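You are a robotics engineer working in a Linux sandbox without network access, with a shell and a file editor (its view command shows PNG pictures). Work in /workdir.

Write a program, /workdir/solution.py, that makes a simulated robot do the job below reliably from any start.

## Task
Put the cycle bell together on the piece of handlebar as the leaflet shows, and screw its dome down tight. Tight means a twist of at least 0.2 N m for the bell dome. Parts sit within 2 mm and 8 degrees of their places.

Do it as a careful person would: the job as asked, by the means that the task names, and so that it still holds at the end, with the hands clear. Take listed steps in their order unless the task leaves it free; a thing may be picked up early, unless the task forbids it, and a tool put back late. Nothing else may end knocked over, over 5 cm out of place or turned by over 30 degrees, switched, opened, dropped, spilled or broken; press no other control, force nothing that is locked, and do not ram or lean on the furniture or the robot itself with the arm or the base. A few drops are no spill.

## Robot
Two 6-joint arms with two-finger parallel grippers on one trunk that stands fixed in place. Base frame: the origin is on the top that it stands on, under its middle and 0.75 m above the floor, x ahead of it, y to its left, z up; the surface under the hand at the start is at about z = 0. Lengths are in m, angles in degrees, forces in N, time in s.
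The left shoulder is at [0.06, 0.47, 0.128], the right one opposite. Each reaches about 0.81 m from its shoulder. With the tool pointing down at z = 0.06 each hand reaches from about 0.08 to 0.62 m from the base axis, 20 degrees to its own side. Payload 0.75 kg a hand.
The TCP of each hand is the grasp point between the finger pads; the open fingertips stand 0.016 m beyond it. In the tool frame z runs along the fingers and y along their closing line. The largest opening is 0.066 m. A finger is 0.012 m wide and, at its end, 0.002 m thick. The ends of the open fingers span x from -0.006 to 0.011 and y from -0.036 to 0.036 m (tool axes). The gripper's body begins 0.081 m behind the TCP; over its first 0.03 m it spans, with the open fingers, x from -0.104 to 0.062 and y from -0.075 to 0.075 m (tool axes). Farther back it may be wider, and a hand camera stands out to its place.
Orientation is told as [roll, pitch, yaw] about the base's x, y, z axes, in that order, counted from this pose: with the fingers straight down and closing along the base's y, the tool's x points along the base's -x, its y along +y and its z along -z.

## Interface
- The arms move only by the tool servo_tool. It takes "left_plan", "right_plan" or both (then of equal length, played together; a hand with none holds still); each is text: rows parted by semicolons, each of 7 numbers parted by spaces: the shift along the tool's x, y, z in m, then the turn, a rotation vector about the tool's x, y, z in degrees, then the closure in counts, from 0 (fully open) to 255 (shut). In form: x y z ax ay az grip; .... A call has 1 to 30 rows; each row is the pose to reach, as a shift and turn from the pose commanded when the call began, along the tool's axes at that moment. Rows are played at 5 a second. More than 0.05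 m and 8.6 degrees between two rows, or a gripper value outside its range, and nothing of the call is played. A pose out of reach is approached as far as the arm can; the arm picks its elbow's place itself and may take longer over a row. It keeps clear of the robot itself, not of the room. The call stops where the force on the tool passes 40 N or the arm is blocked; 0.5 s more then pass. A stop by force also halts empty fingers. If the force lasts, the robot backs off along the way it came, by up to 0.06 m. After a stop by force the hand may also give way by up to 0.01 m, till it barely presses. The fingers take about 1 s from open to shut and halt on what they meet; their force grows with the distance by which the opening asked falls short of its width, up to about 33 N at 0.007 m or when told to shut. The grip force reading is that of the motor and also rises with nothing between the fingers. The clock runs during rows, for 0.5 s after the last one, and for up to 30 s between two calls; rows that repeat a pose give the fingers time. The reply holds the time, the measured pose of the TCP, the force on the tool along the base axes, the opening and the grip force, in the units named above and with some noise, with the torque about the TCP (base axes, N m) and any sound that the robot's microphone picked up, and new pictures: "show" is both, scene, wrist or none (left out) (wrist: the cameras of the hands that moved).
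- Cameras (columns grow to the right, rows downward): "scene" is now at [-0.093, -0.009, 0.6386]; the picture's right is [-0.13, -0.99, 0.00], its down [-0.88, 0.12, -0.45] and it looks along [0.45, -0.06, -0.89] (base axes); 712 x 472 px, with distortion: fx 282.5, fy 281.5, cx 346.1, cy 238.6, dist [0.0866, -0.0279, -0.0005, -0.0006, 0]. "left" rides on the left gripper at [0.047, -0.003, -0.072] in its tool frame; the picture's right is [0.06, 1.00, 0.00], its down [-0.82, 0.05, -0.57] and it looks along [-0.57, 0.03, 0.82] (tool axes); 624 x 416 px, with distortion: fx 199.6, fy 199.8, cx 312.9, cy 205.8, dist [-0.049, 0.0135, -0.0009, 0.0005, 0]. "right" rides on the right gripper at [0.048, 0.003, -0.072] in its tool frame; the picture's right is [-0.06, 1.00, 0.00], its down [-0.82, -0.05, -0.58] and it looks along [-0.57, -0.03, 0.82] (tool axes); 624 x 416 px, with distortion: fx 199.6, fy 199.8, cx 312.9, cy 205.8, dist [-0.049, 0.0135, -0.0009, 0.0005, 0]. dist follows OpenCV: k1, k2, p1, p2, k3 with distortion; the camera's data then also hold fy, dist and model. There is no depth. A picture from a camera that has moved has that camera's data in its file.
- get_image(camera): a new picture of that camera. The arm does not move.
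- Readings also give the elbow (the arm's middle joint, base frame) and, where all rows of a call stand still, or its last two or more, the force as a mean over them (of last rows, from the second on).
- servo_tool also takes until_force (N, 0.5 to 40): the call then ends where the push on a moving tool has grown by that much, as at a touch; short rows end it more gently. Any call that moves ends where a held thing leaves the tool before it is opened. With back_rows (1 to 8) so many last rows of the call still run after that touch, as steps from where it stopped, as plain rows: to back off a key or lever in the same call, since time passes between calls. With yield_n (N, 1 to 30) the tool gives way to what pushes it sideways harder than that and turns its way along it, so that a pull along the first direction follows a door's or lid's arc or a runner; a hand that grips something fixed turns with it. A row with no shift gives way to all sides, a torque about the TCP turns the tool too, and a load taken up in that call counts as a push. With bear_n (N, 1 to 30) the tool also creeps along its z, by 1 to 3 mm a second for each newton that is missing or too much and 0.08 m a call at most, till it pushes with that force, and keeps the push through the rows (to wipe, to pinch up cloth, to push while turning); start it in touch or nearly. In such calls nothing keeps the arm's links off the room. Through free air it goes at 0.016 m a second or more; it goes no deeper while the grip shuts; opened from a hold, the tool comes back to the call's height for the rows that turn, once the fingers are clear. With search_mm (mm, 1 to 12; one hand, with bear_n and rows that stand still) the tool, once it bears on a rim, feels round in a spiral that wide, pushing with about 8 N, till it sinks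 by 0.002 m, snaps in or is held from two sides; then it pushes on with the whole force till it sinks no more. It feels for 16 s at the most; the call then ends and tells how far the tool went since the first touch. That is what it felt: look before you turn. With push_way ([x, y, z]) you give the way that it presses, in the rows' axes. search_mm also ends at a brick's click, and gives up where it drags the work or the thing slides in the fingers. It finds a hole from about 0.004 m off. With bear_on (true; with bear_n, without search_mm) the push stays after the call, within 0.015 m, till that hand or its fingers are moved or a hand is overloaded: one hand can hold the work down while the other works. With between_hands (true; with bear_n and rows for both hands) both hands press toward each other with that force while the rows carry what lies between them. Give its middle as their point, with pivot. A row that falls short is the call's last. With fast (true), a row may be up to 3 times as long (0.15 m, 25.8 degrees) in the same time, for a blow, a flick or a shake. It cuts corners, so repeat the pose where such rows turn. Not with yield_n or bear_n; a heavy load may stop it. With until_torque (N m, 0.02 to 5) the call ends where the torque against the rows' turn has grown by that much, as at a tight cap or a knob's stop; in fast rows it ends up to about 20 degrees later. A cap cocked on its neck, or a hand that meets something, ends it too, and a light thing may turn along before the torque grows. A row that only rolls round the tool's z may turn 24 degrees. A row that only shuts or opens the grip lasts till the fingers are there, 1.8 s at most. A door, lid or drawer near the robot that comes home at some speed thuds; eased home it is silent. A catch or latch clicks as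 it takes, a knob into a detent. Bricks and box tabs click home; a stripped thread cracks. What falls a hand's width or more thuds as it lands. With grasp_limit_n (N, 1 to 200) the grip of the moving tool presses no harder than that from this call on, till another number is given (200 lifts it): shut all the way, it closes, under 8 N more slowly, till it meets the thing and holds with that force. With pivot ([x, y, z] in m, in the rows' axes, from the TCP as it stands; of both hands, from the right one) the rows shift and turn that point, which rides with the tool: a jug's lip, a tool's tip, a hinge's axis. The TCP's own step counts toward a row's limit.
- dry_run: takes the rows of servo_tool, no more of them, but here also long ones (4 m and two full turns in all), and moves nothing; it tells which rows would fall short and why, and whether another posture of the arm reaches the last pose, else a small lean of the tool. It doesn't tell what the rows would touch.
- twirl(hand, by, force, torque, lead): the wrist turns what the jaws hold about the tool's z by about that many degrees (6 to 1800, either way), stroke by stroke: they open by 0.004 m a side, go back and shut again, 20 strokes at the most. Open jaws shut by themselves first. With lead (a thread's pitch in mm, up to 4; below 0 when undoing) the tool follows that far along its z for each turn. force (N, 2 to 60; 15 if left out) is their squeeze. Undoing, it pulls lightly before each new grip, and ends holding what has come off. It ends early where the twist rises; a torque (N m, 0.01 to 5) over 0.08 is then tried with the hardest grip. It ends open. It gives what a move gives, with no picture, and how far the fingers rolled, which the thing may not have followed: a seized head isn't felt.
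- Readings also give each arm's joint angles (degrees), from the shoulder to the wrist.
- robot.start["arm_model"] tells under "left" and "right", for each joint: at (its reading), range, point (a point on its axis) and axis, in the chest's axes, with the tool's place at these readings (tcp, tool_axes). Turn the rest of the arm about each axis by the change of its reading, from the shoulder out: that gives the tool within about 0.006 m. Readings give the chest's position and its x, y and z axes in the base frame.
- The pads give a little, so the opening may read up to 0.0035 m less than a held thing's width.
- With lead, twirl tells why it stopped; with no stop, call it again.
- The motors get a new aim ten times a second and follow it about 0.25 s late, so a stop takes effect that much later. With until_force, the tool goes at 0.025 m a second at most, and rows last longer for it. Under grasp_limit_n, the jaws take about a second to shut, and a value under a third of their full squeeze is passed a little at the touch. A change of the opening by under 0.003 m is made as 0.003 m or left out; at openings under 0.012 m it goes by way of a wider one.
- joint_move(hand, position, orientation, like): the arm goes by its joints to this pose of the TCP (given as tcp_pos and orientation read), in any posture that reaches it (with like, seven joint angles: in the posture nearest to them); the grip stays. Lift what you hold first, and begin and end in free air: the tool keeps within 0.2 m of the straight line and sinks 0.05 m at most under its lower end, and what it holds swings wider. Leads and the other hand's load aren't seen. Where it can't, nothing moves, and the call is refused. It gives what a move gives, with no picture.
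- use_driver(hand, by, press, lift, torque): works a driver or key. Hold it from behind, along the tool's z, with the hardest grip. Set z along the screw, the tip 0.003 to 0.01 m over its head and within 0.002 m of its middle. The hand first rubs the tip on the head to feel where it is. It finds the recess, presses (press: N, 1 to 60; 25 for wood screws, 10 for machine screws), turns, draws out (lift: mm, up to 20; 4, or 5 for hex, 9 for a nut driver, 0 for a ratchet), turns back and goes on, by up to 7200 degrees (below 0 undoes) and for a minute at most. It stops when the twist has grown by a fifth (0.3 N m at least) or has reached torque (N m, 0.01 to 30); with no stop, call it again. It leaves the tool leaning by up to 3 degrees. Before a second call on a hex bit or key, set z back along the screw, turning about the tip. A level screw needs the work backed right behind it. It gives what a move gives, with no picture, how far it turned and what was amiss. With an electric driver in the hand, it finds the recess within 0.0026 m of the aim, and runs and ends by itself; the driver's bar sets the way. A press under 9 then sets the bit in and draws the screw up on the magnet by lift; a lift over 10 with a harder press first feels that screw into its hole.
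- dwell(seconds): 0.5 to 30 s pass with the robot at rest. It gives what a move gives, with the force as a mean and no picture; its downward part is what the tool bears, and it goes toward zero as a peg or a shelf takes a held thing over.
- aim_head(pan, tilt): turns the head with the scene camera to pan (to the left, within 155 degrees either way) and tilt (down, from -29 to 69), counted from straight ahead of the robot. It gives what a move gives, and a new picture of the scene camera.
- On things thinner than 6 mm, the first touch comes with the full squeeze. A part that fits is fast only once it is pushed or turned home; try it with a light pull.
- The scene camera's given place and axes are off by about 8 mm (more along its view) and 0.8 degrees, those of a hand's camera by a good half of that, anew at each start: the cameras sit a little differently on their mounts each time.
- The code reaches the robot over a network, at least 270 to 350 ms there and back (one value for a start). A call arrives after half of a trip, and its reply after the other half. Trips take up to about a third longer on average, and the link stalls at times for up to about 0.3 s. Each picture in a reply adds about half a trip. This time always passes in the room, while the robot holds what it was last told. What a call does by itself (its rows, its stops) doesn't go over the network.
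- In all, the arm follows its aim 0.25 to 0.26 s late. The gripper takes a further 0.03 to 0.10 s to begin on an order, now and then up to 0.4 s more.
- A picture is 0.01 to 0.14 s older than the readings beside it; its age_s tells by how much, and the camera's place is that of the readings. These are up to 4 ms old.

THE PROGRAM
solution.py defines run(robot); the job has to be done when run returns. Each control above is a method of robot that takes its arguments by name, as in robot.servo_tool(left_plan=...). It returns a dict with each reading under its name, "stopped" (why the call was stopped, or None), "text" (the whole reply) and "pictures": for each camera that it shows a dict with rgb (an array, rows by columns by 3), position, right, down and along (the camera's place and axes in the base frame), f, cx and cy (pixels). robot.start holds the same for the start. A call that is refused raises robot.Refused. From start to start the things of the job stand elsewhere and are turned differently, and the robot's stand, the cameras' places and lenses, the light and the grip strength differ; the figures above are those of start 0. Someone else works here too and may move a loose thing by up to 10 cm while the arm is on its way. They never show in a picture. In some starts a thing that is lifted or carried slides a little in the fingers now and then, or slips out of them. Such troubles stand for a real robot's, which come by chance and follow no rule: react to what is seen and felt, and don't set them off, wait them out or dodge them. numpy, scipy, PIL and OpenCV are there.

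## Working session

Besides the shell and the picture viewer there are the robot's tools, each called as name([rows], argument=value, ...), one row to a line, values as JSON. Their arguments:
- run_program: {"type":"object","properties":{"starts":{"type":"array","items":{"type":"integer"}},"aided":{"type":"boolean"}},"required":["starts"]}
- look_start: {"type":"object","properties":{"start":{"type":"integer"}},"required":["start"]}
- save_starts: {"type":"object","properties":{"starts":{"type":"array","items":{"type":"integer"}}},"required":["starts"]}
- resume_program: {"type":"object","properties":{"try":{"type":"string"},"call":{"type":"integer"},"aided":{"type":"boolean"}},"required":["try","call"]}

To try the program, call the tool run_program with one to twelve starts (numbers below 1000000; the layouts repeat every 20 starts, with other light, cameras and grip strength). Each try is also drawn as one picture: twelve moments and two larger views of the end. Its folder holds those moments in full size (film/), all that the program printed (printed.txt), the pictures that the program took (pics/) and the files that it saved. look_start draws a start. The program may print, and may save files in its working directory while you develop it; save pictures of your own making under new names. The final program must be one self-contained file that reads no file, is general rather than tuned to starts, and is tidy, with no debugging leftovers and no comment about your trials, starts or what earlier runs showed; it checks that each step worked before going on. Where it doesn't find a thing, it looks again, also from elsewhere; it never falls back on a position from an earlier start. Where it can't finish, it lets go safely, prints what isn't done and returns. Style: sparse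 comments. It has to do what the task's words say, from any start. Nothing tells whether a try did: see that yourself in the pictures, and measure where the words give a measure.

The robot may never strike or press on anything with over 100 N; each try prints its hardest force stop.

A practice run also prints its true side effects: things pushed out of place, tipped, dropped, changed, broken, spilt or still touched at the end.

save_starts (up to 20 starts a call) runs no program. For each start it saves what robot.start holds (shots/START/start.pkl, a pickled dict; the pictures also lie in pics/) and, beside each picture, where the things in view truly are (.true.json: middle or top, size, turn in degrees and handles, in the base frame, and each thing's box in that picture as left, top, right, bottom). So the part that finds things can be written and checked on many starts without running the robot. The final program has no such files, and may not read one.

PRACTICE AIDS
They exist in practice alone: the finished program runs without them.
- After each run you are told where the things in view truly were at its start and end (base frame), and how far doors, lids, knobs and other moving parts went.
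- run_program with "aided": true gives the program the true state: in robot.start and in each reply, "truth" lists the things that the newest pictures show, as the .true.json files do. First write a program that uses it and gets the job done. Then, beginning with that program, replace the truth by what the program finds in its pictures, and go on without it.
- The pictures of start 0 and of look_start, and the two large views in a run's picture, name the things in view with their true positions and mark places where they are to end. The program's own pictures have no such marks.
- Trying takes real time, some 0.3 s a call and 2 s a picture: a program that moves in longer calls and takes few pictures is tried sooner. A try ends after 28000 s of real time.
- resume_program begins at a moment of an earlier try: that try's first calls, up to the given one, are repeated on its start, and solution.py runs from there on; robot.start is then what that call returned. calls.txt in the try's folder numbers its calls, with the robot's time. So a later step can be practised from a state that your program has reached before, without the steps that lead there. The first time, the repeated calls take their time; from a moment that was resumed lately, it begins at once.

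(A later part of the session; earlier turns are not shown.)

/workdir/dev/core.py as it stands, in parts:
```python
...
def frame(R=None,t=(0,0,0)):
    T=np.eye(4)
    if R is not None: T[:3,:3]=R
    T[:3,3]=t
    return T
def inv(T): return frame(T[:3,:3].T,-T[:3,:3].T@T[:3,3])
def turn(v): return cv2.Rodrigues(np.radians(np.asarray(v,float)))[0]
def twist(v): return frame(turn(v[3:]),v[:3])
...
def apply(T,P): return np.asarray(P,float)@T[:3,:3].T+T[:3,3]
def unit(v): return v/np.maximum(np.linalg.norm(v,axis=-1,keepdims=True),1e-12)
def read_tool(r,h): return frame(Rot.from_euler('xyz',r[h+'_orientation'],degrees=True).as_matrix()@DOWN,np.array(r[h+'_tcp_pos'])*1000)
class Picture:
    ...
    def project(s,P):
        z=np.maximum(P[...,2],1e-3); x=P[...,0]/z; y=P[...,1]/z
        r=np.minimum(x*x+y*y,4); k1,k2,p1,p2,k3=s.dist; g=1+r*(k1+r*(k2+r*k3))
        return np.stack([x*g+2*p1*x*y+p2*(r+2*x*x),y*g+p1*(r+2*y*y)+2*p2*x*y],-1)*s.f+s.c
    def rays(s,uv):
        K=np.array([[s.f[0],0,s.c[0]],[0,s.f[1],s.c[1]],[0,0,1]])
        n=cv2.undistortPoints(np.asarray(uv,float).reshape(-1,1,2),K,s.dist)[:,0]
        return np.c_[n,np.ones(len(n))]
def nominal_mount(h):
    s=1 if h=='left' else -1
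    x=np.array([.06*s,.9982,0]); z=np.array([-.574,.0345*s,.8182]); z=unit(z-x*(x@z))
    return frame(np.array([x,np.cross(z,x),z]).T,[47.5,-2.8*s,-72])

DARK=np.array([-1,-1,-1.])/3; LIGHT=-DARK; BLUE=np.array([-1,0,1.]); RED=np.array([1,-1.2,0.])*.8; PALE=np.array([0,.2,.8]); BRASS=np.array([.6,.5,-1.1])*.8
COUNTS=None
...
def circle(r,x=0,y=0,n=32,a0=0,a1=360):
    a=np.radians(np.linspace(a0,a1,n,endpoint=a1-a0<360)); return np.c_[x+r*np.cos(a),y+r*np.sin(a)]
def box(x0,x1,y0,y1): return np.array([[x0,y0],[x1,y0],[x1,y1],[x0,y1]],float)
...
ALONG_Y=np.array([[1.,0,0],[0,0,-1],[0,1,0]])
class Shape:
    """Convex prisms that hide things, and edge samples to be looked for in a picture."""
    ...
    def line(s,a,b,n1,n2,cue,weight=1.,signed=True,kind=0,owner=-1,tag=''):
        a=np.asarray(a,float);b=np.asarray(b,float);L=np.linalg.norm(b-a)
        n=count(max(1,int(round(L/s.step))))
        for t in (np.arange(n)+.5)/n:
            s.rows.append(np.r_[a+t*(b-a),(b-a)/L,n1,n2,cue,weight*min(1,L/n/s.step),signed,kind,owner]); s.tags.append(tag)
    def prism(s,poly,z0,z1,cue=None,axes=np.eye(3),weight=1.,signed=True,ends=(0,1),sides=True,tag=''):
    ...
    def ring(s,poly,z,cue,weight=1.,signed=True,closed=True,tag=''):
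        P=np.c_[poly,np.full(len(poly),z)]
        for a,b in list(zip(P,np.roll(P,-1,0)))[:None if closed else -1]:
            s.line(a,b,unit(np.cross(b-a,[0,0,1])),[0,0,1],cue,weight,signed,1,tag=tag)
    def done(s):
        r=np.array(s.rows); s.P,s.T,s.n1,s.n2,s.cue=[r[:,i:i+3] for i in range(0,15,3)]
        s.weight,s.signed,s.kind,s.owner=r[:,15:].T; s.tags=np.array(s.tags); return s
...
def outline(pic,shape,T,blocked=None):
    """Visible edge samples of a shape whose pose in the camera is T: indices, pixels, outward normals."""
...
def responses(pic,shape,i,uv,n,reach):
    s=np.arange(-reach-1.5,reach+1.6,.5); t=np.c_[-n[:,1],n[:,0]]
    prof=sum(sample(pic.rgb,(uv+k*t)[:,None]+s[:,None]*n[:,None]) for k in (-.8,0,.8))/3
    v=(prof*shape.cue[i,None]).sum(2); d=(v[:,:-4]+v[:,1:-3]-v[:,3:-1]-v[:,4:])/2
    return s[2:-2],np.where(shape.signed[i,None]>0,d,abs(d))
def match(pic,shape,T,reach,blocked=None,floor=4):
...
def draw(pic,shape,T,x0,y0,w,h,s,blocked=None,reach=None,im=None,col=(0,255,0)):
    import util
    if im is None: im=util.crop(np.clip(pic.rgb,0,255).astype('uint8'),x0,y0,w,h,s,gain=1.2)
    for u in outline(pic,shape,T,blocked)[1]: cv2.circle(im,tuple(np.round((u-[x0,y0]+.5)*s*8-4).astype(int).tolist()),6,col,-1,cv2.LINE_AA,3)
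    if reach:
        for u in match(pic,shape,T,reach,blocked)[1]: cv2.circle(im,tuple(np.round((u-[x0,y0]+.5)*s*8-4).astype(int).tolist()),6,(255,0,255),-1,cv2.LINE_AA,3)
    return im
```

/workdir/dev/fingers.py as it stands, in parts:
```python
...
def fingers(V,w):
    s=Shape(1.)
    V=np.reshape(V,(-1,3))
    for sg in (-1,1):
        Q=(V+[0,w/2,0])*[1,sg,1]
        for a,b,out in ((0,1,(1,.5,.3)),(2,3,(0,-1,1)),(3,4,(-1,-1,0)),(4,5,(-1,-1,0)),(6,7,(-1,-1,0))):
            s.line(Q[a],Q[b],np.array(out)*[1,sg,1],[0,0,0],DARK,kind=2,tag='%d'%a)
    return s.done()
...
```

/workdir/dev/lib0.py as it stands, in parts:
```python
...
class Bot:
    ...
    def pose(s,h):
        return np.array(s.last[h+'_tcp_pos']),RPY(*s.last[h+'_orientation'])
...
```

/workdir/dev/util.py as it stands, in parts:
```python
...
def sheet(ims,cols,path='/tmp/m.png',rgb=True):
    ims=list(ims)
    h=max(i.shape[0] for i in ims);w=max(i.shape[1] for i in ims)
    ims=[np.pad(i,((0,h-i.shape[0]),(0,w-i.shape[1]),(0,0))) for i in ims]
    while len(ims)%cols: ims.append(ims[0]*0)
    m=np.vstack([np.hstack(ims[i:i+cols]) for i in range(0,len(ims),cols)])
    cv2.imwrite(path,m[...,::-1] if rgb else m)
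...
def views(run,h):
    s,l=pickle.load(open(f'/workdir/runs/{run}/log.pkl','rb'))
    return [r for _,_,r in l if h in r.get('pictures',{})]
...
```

View /tmp/m.png

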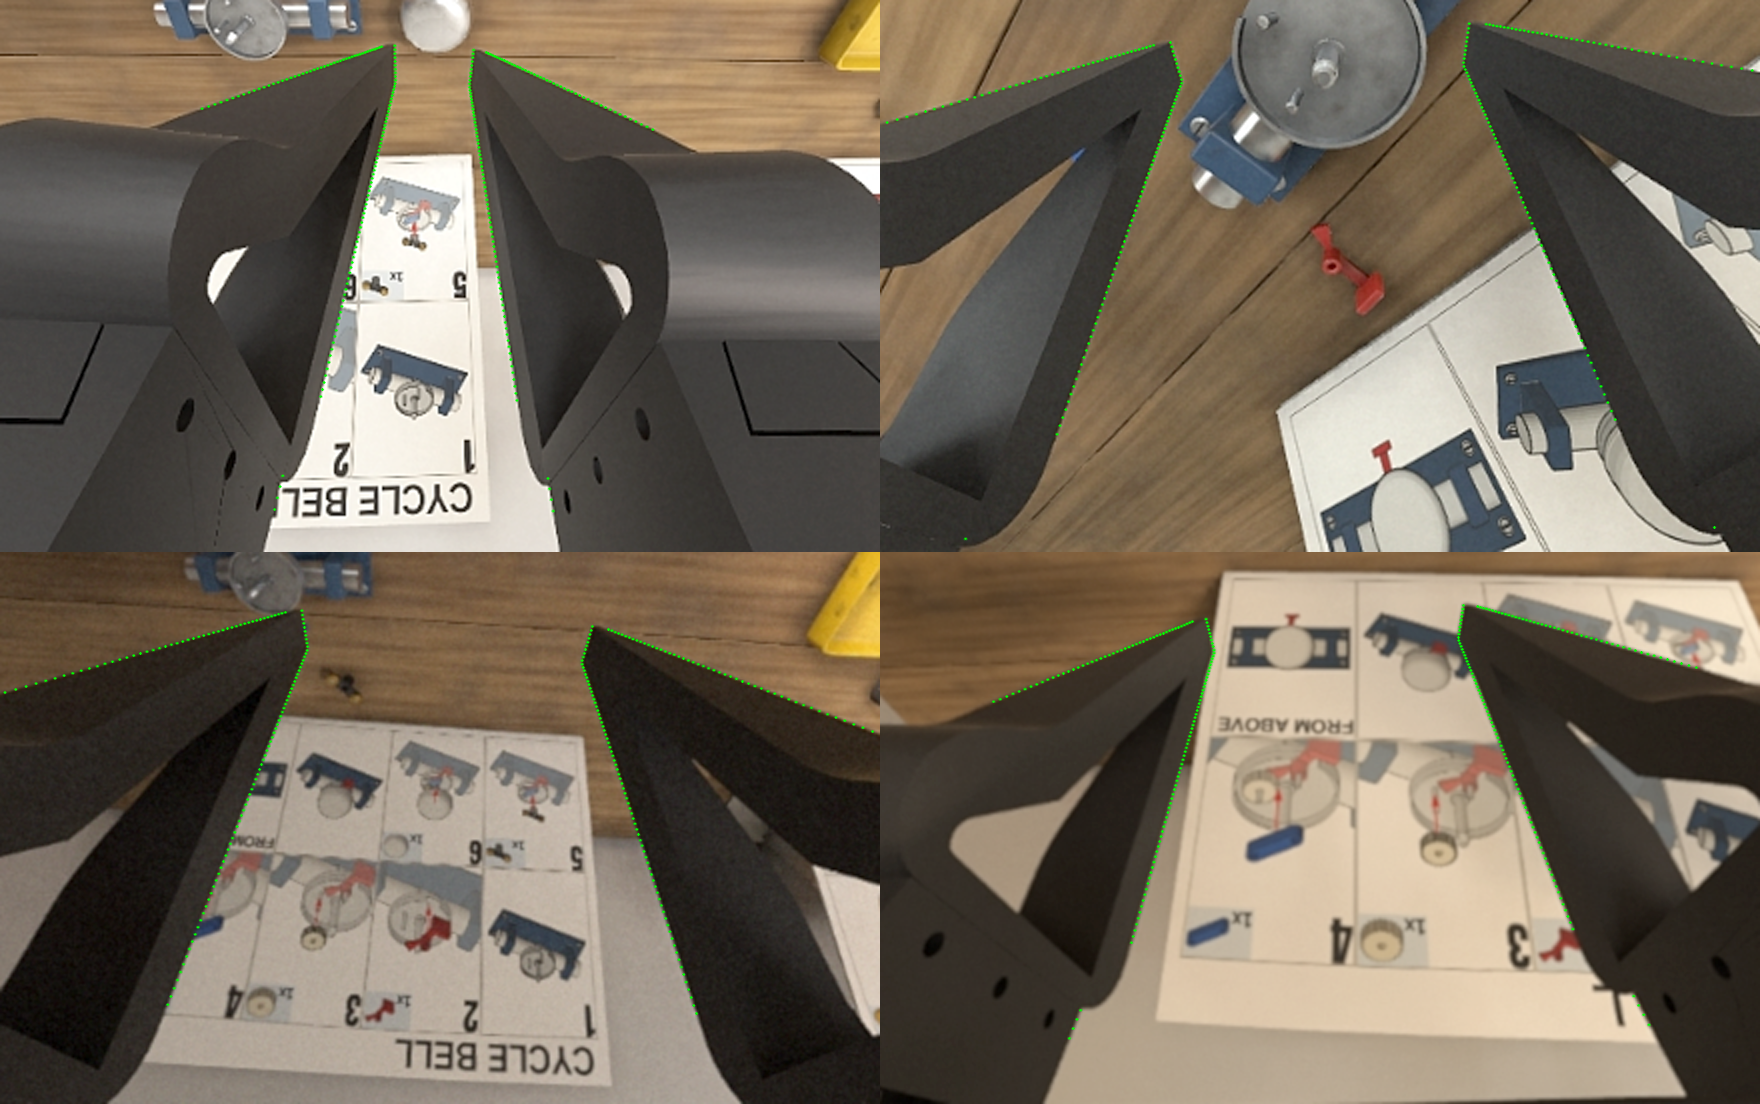

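```bash
cd /workdir; cat >> dev/core.py <<'EOF'

FINGER=np.array([[8.42,2.65,13.85],[17.04,21.64,-29.53],[8.41,.04,15.78],[-1.76,-.08,15.58],[-16.89,4.16,-25.75],[-25,6.42,-47.99],[-19.63,7.96,-58.4],[-19.41,7.86,-62.86]])
def finger_shape(w):
    s=Shape(1.)
    for sg in (-1,1):
        Q=(FINGER+[0,w/2,0])*[1,sg,1]
        for a,b,out in ((0,1,(1,.5,.3)),(2,3,(0,-1,1)),(3,4,(-1,-1,0)),(4,5,(-1,-1,0)),(6,7,(-1,-1,0))):
            s.line(Q[a],Q[b],np.array(out)*[1,sg,1],[0,0,0],DARK,kind=2)
    return s.done()
def finger_mask(pic,M,w,grow=2):
    m=np.zeros(pic.rgb.shape[:2],np.uint8)
    for sg in (-1,1):
        Q=np.r_[[[23,17,-42]],FINGER[[1,0,2,3,4,5,7]]]
        Q=np.r_[FINGER[[1,0,2,3,4,5,7]]]
        Q=(Q+[0,w/2,0])*[1,sg,1]
        Q=np.concatenate([np.linspace(a,b,6) for a,b in zip(Q,Q[1:])])
        uv=pic.project(apply(inv(M),Q)); far=312+sg*900
        poly=np.r_[uv,[[uv[-1,0],900],[far,900],[far,uv[0,1]-25],[uv[0,0]+sg*60,uv[0,1]-8]]]
        cv2.fillPoly(m,[np.round(poly).astype(np.int32)],1)
    return cv2.dilate(m,cv2.getStructuringElement(cv2.MORPH_ELLIPSE,(2*grow+1,)*2))>0
def shift_search(pic,shape,T,R,blocked=None,step=1):
    i,uv,n=outline(pic,shape,T,blocked)
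    if len(i)<5: return np.zeros(2),0
    s,d=responses(pic,shape,i,uv,n,int(R*1.5))
    g=np.mgrid[-R:R+1:step,-R:R+1:step].reshape(2,-1).T
    k=np.clip(np.round((g@n.T-s[0])*2).astype(int),0,len(s)-1)
    w=shape.weight[i]; sc=np.tanh(d/15)[np.arange(len(i)),k]@w/w.sum()
    return g[sc.argmax()],sc.max()
def swing(pic,T,g,at=(0,0,0)):
    """Pose T as seen by a camera turned so that the picture moves by g."""
    p=apply(T,at); q=pic.rays(pic.project(p)+g)[0]
    return frame(turn(np.degrees(np.cross(unit(p),unit(q)))))@T
def refine(pic,shape,pose,sigma,reaches,blocked=None,x0=None):
    x=np.zeros(len(sigma)) if x0 is None else np.array(x0,float); pw=1/np.asarray(sigma,float)**2
    for reach in reaches:
        i,uv,n,w,total=match(pic,shape,pose(x),reach,blocked)
        if len(i)<6: return x,0,np.diag(pw)
        f=lambda x:((pic.project(apply(pose(x),shape.P[i]))-uv)*n).sum(1)
        for _ in range(3):
            r=f(x); J=np.array([(f(x+.01*e)-r)/.01 for e in np.eye(len(x))]).T
            W=w/(1+(r/(reach/5))**2); H=J.T@(J*W[:,None])+np.diag(pw)
            x=x-np.linalg.solve(H,J.T@(W*r)+pw*x)
    return x,(shape.weight[i]*(abs(f(x))<.7)).sum()/total,H
EOF
cat > dev/stand.py <<'EOF'
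import sys; sys.path.insert(0,'/workdir/dev')
import core
from core import *; from util import *
G=dict(px=27,py=70,pz=4,cx=16,c0=43,c1=55,cs=36,ct=45,ctx=9,bz=28,bl=66,br=11.1,R=26,Ri=24.6,z0=43,fl=46,rim=50,sx=19,sy=62,sr=4,sz=5,ax=-16,by=-14,pin=61,post=72,sh=66,pr=2.7,qr=1.4,nw=7)
def stand(g):
    s=Shape(2.)
    s.prism(box(-g['px'],g['px'],-g['py'],g['py']),0,g['pz'],BLUE,tag='plate')
    c=np.array([[-g['cx'],g['pz']],[g['cx'],g['pz']],[g['cx'],g['cs']],[g['ctx'],g['ct']],[-g['ctx'],g['ct']],[-g['cx'],g['cs']]])
    for a,b in ((g['c0'],g['c1']),(-g['c1'],-g['c0'])): s.prism(c,a,b,BLUE,ALONG_Y,tag='clamp')
    s.prism(circle(g['br'],0,g['bz'],24),-g['bl'],g['bl'],PALE,ALONG_Y,weight=.3,signed=False,tag='bar')
    s.prism(circle(g['R'],n=48),g['z0'],g['fl'],PALE,ends=(0,),signed=False,weight=.5,sides=False,tag='cup0')
    s.prism(circle(g['R'],n=48),g['fl'],g['rim'],PALE,ends=(1,),signed=False,sides=False,tag='cup')
    s.solids.pop()
    s.rows=[r for r,t in zip(s.rows,s.tags) if not(t=='cup' and r[0]<0 and abs(r[1])<8.5 and (r.__setitem__(15,0) or 0))]
    for r in s.rows:
        if r[18]==len(s.solids): r[18]=-1
    s.ring(circle(g['Ri'],n=40,a0=-160,a1=160),g['rim'],DARK,closed=False,weight=.3,tag='inner')
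    for x in (-1,1):
        for y in (-1,1): s.ring(circle(g['sr'],x*g['sx'],y*g['sy'],12),g['sz'],-BLUE,tag='screw')
    for x,y in ((g['ax'],0),(0,g['by'])): s.prism(circle(g['qr'],x,y,16),g['fl'],g['pin'],LIGHT,ends=(1,),signed=False,weight=.5,tag='pin')
    s.prism(circle(g['pr'],0,0,16),g['fl']+3,g['sh'],LIGHT,ends=(),signed=False,weight=.5,tag='post')
    s.prism(circle(2,0,0,16),g['sh'],g['post'],LIGHT,ends=(1,),signed=False,weight=.5,tag='tip')
    return s.done()
if __name__=='__main__':
    X,E=pickle.load(open('/workdir/dev/fingers.pkl','rb'))
    V=views('006_start8','left');M=nominal_mount('left')@twist(E[0]);sh=stand(G);T=[]
    for k in (13,14,12,8,16,24):
        v=V[k];pic=Picture(v['pictures']['left']);bl=finger_mask(pic,M,v['left_width']*1000)
        A=inv(read_tool(v,'left')@M)@frame(None,[370,35,0])
        g,sc=shift_search(pic,sh,A,30,bl);A=swing(pic,A,g,(0,0,30))
        x,q,_=refine(pic,sh,lambda x:A@twist(x),[10,10,10,4,4,4],(8,6,4,3,3),bl);print(k,g,sc,x,q);A=A@twist(x)
        c=pic.project(apply(A,[0,0,30])).astype(int)
        T.append(draw(pic,sh,A,max(0,c[0]-110),max(0,c[1]-70),220,140,4,bl))
    sheet(T,2)
EOF
python3 dev/stand.py
```

```text
13 [0 7] 0.40506564659459166 [-5.45 -0.07  4.79  0.28  4.48  2.76] 0.5347947989625015
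14 [4 3] 0.34141143331633206 [-0.15 -3.92  9.44 -1.35  2.23  1.69] 0.5720615383581702
12 [4 4] 0.37060417060203954 [ 0.54  0.46  0.02 -0.87  3.15  3.06] 0.5154230037357441
8 [ 5 -3] 0.34808600475176527 [-2.3  -0.58  7.75 -0.92  4.53  2.11] 0.5683775911464539
16 [-4  5] 0.3670263765182974 [-3.49 -1.57  4.65 -0.91  5.73  3.13] 0.5653042430278123
24 [14 -1] 0.3613905128506375 [ 7.38 -2.31 -3.59 -1.57  0.98 -0.25] 0.659921290836933
```

View /tmp/m.png

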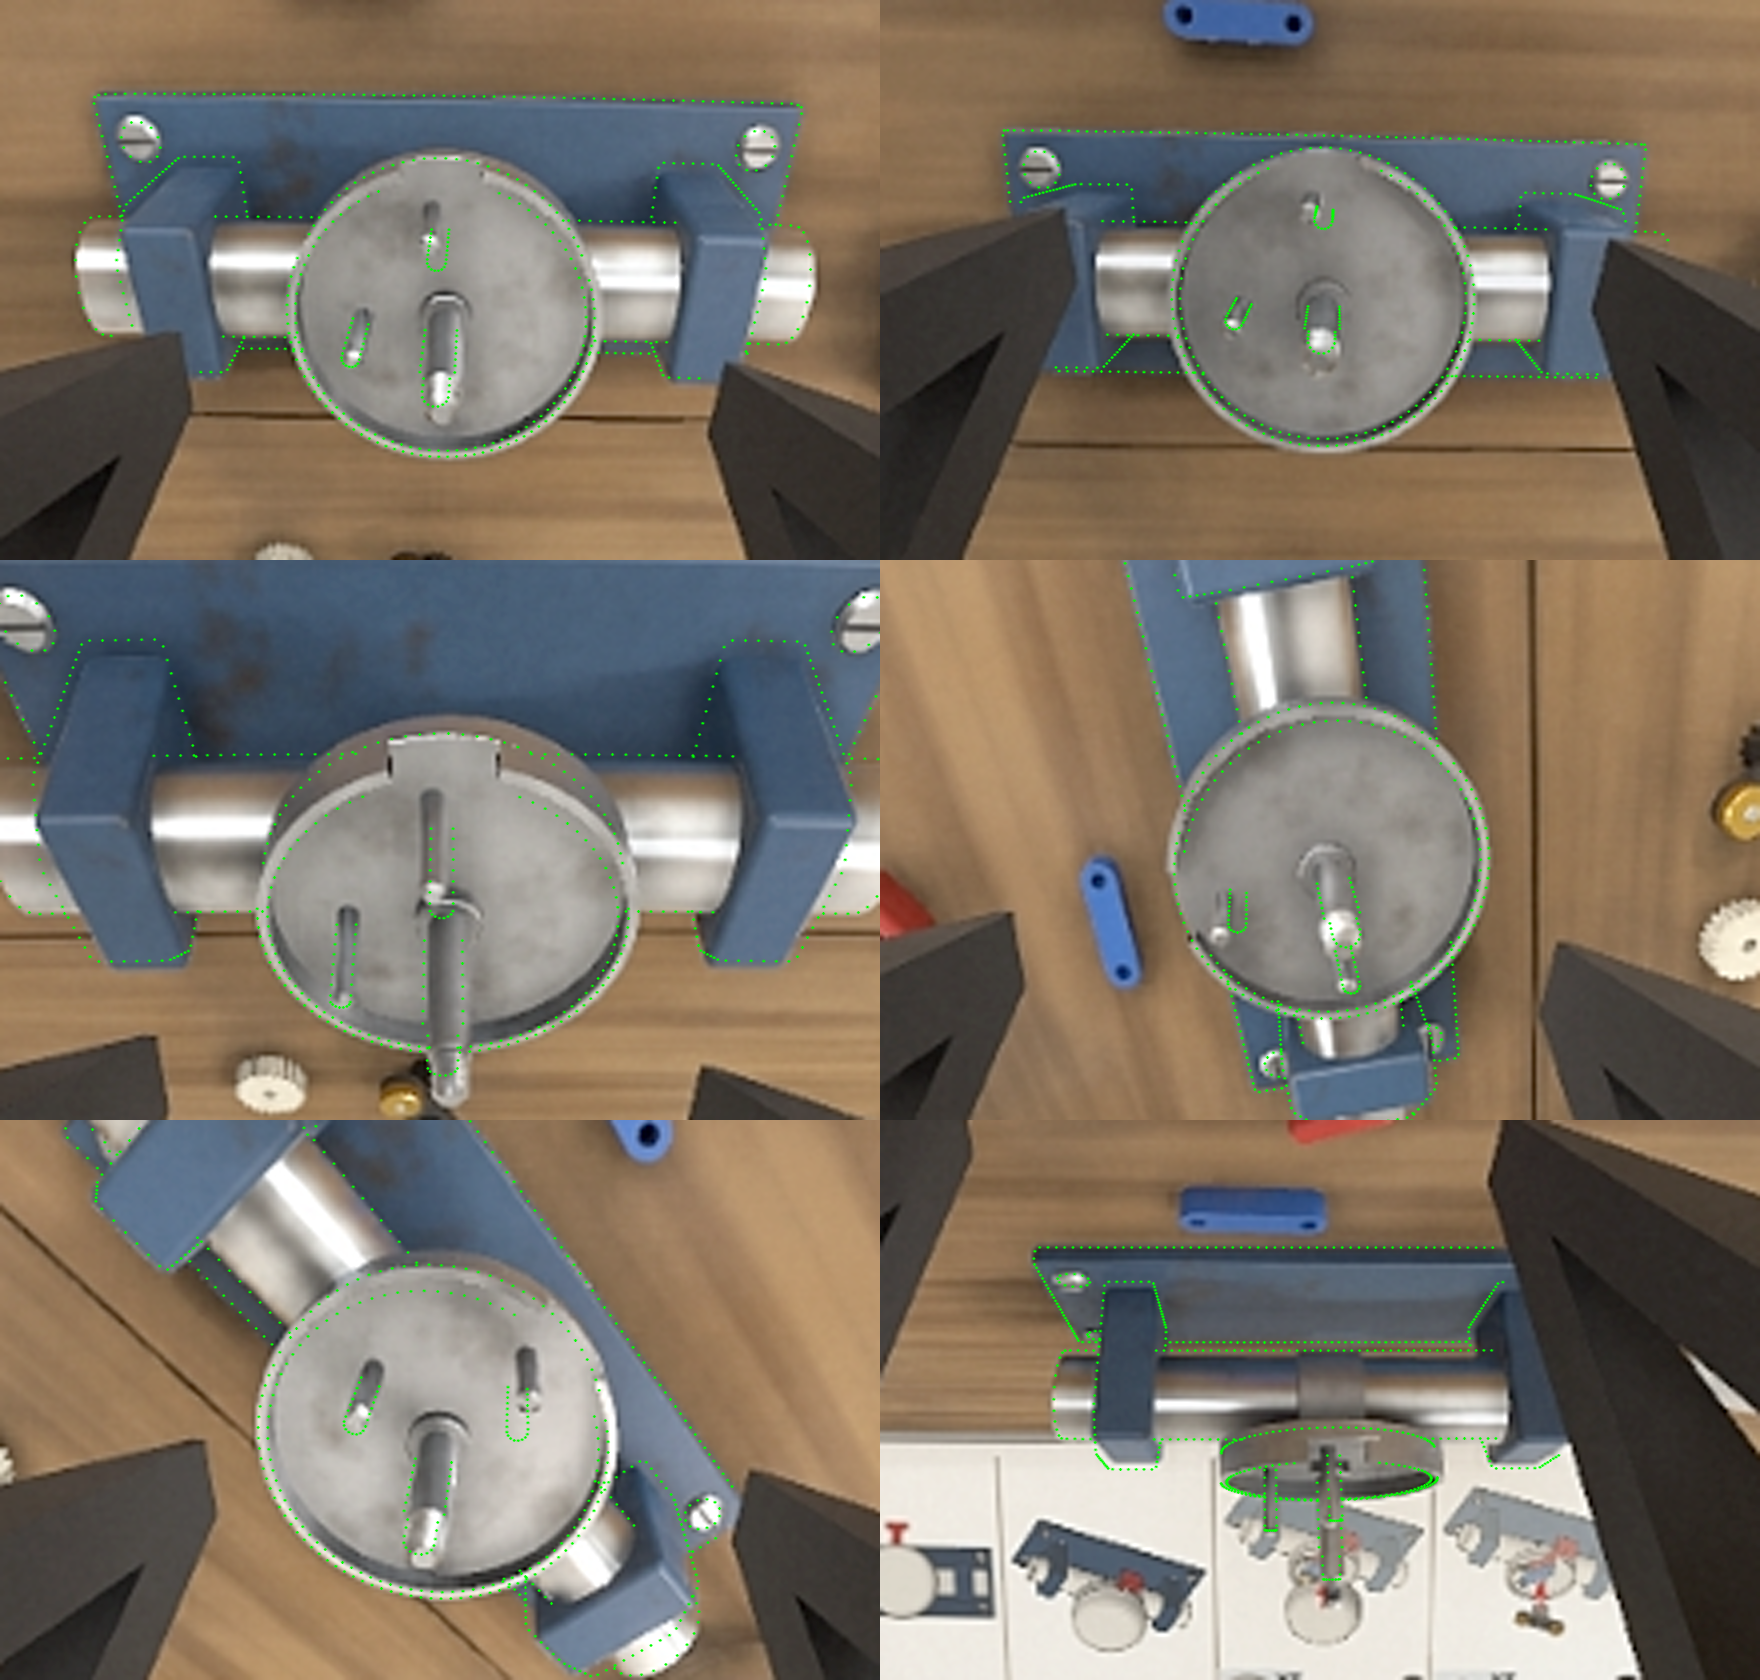

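```bash
cd /workdir; cat > dev/ba.py <<'EOF'
import sys; sys.path.insert(0,'/workdir/dev')
import core
from core import *; from util import *
def ba(make,G,free,obs,reaches,psig=(10,10,10,4,4,4),gsig=3.,dofs=None):
    """obs: list of [pic,T,blocked]; T is updated"""
    G=dict(G); G0=dict(G); nf=len(free); D=np.eye(6) if dofs is None else np.eye(6)[dofs]; nd=len(D); ps=D@np.array(psig,float)
    for reach in reaches:
        core.COUNTS=[0,[]]; sh=make(G); dP=[]
        for k in free:
            core.COUNTS[0]=0; dP.append((make({**G,k:G[k]+.01}).P-sh.P)/.01)
        core.COUNTS=None
        N=nf+nd*len(obs); H=np.zeros((N,N)); g=np.zeros(N); med=[]; tags={}
        for c,(pic,T,bl) in enumerate(obs):
            i,uv,n,w,_=match(pic,sh,T,reach,bl)
            f=lambda T,P:((pic.project(apply(T,P))-uv)*n).sum(1)
            r=f(T,sh.P[i]); J=np.zeros((len(r),N))
            for k in range(nf): J[:,k]=(f(T,sh.P[i]+dP[k][i]*.01)-r)/.01
            for k in range(nd): J[:,nf+nd*c+k]=(f(T@twist(D[k]*.01),sh.P[i])-r)/.01
            W=w/(1+(r/(reach/5))**2); H+=J.T@(J*W[:,None]); g+=J.T@(W*r); med.append(np.median(abs(r)))
            for t,v in zip(sh.tags[i],r): tags.setdefault(t,[]).append(v)
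        H+=np.diag(np.r_[np.full(nf,1/gsig**2),np.tile(1/ps**2,len(obs))])
        dx=-np.linalg.solve(H,g)
        for k,d in zip(free,dx): G[k]+=d
        for o,d in zip(obs,dx[nf:].reshape(-1,nd)): o[1]=o[1]@twist(d@D)
    sd=np.sqrt(np.diag(np.linalg.inv(H)))*.4
    print('med',np.array(med)); print({str(t):(len(v),round(float(np.median(v)),2),round(float(np.median(np.abs(v))),2)) for t,v in tags.items()})
    print(', '.join('%s=%.2f(%.2f)'%(k,G[k],s) for k,s in zip(free,sd)))
    return G
EOF
sed -i "s/for x,y in ((g\['ax'\],0),(0,g\['by'\]))/for x,y in ((g['ax'],g['ay']),(g['bx'],g['by']))/; s/ax=-16,by=-14,pin=61,post=72,sh=66/ax=-18.5,ay=-.5,bx=0,by=-14,pin=61,post=75,sh=68/; s/cx=16,c0/cx=14,c0/; s/bz=28/bz=29/; s/ct=45,ctx=9/ct=46,ctx=8/" dev/stand.py
cat > /tmp/t.py <<'EOF'
import sys; sys.path.insert(0,'/workdir/dev')
from ba import *; from stand import *
X,E=pickle.load(open('/workdir/dev/fingers.pkl','rb'))
obs=[];meta=[];sh=stand(G)
for run,h,e,c,ks in (('006_start8','left',E[0],[370,35,0],[5]+list(range(6,21))+[24,25,26]),('006_start18','right',E[2],[275,30,0],range(6,19))):
    V=views(run,h);M=nominal_mount(h)@twist(e)
    for k in ks:
        v=V[k];pic=Picture(v['pictures'][h]);bl=finger_mask(pic,M,v[h+'_width']*1000)
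        A=inv(read_tool(v,h)@M)@frame(None,c)
        g,sc=shift_search(pic,sh,A,30,bl);A=swing(pic,A,g,(0,0,30))
        x,q,_=refine(pic,sh,lambda x:A@twist(x),[10,10,10,4,4,4],(8,6,4,3,3),bl);print(k,round(q,2),end='; ')
        if q>.4: obs.append([pic,A@twist(x),bl]);meta.append((run,h,k))
free=[k for k in G if k not in('py','nw')]
G=ba(stand,G,free,obs,(5,4,4,3,3,3,2,2,2,2))
pickle.dump((G,[(m,o[1]) for m,o in zip(meta,obs)]),open('/workdir/dev/stand.pkl','wb'))
sh=stand(G);T=[]
for k in (8,7,3,11,16,24):
    pic,A,bl=obs[k];c=pic.project(apply(A,[0,0,30])).astype(int)
    T.append(draw(pic,sh,A,max(0,c[0]-110),max(0,c[1]-70),220,140,4,bl))
sheet(T,2)
EOF
time python3 /tmp/t.py
```

```text
5 0.65; 6 0.57; 7 0.52; 8 0.6; 9 0.56; 10 0.52; 11 0.59; 12 0.53; 13 0.59; 14 0.65; 15 0.54; 16 0.62; 17 0.55; 18 0.59; 19 0.26; 20 0.61; 24 0.7; 25 0.51; 26 0.52; 6 0.55; 7 0.56; 8 0.51; 9 0.61; 10 0.58; 11 0.35; 12 0.56; 13 0.6; 14 0.51; 15 0.53; 16 0.57; 17 0.49; 18 0.79; med [0.19 0.2  0.19 0.13 0.12 0.18 0.14 0.15 0.18 0.17 0.16 0.15 0.16 0.23 0.19 0.17 0.2  0.16 0.16 0.25 0.23 0.2  0.18 0.14 0.13 0.15 0.16 0.17 0.14 0.23]
{'plate': (3232, -0.0, 0.07), 'clamp': (2194, 0.05, 0.28), 'bar': (1727, 0.0, 0.34), 'cup0': (830, 0.04, 0.25), 'cup': (1905, -0.03, 0.09), 'inner': (2199, 0.02, 0.15), 'screw': (714, 0.02, 0.19), 'pin': (1286, 0.02, 0.48), 'post': (569, -0.06, 0.49), 'tip': (457, -0.29, 0.67)}
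px=27.21(0.01), pz=4.45(0.09), cx=14.14(0.02), c0=42.35(0.03), c1=55.19(0.03), cs=41.84(0.07), ct=41.88(0.08), ctx=9.36(1.19), bz=28.83(0.07), bl=66.28(0.05), br=10.63(0.02), R=26.85(0.02), Ri=25.34(0.02), z0=40.77(0.07), fl=46.00(1.20), rim=49.56(0.06), sx=19.61(0.02), sy=62.47(0.04), sr=4.48(0.02), sz=5.14(0.08), ax=-18.73(0.03), ay=-2.03(0.04), bx=-0.06(0.04), by=-14.51(0.04), pin=60.26(0.13), post=76.58(0.13), sh=68.00(1.20), pr=2.71(0.02), qr=1.34(0.02)
real	0m25.676s
user	0m31.519s
sys	0m0.534s
```

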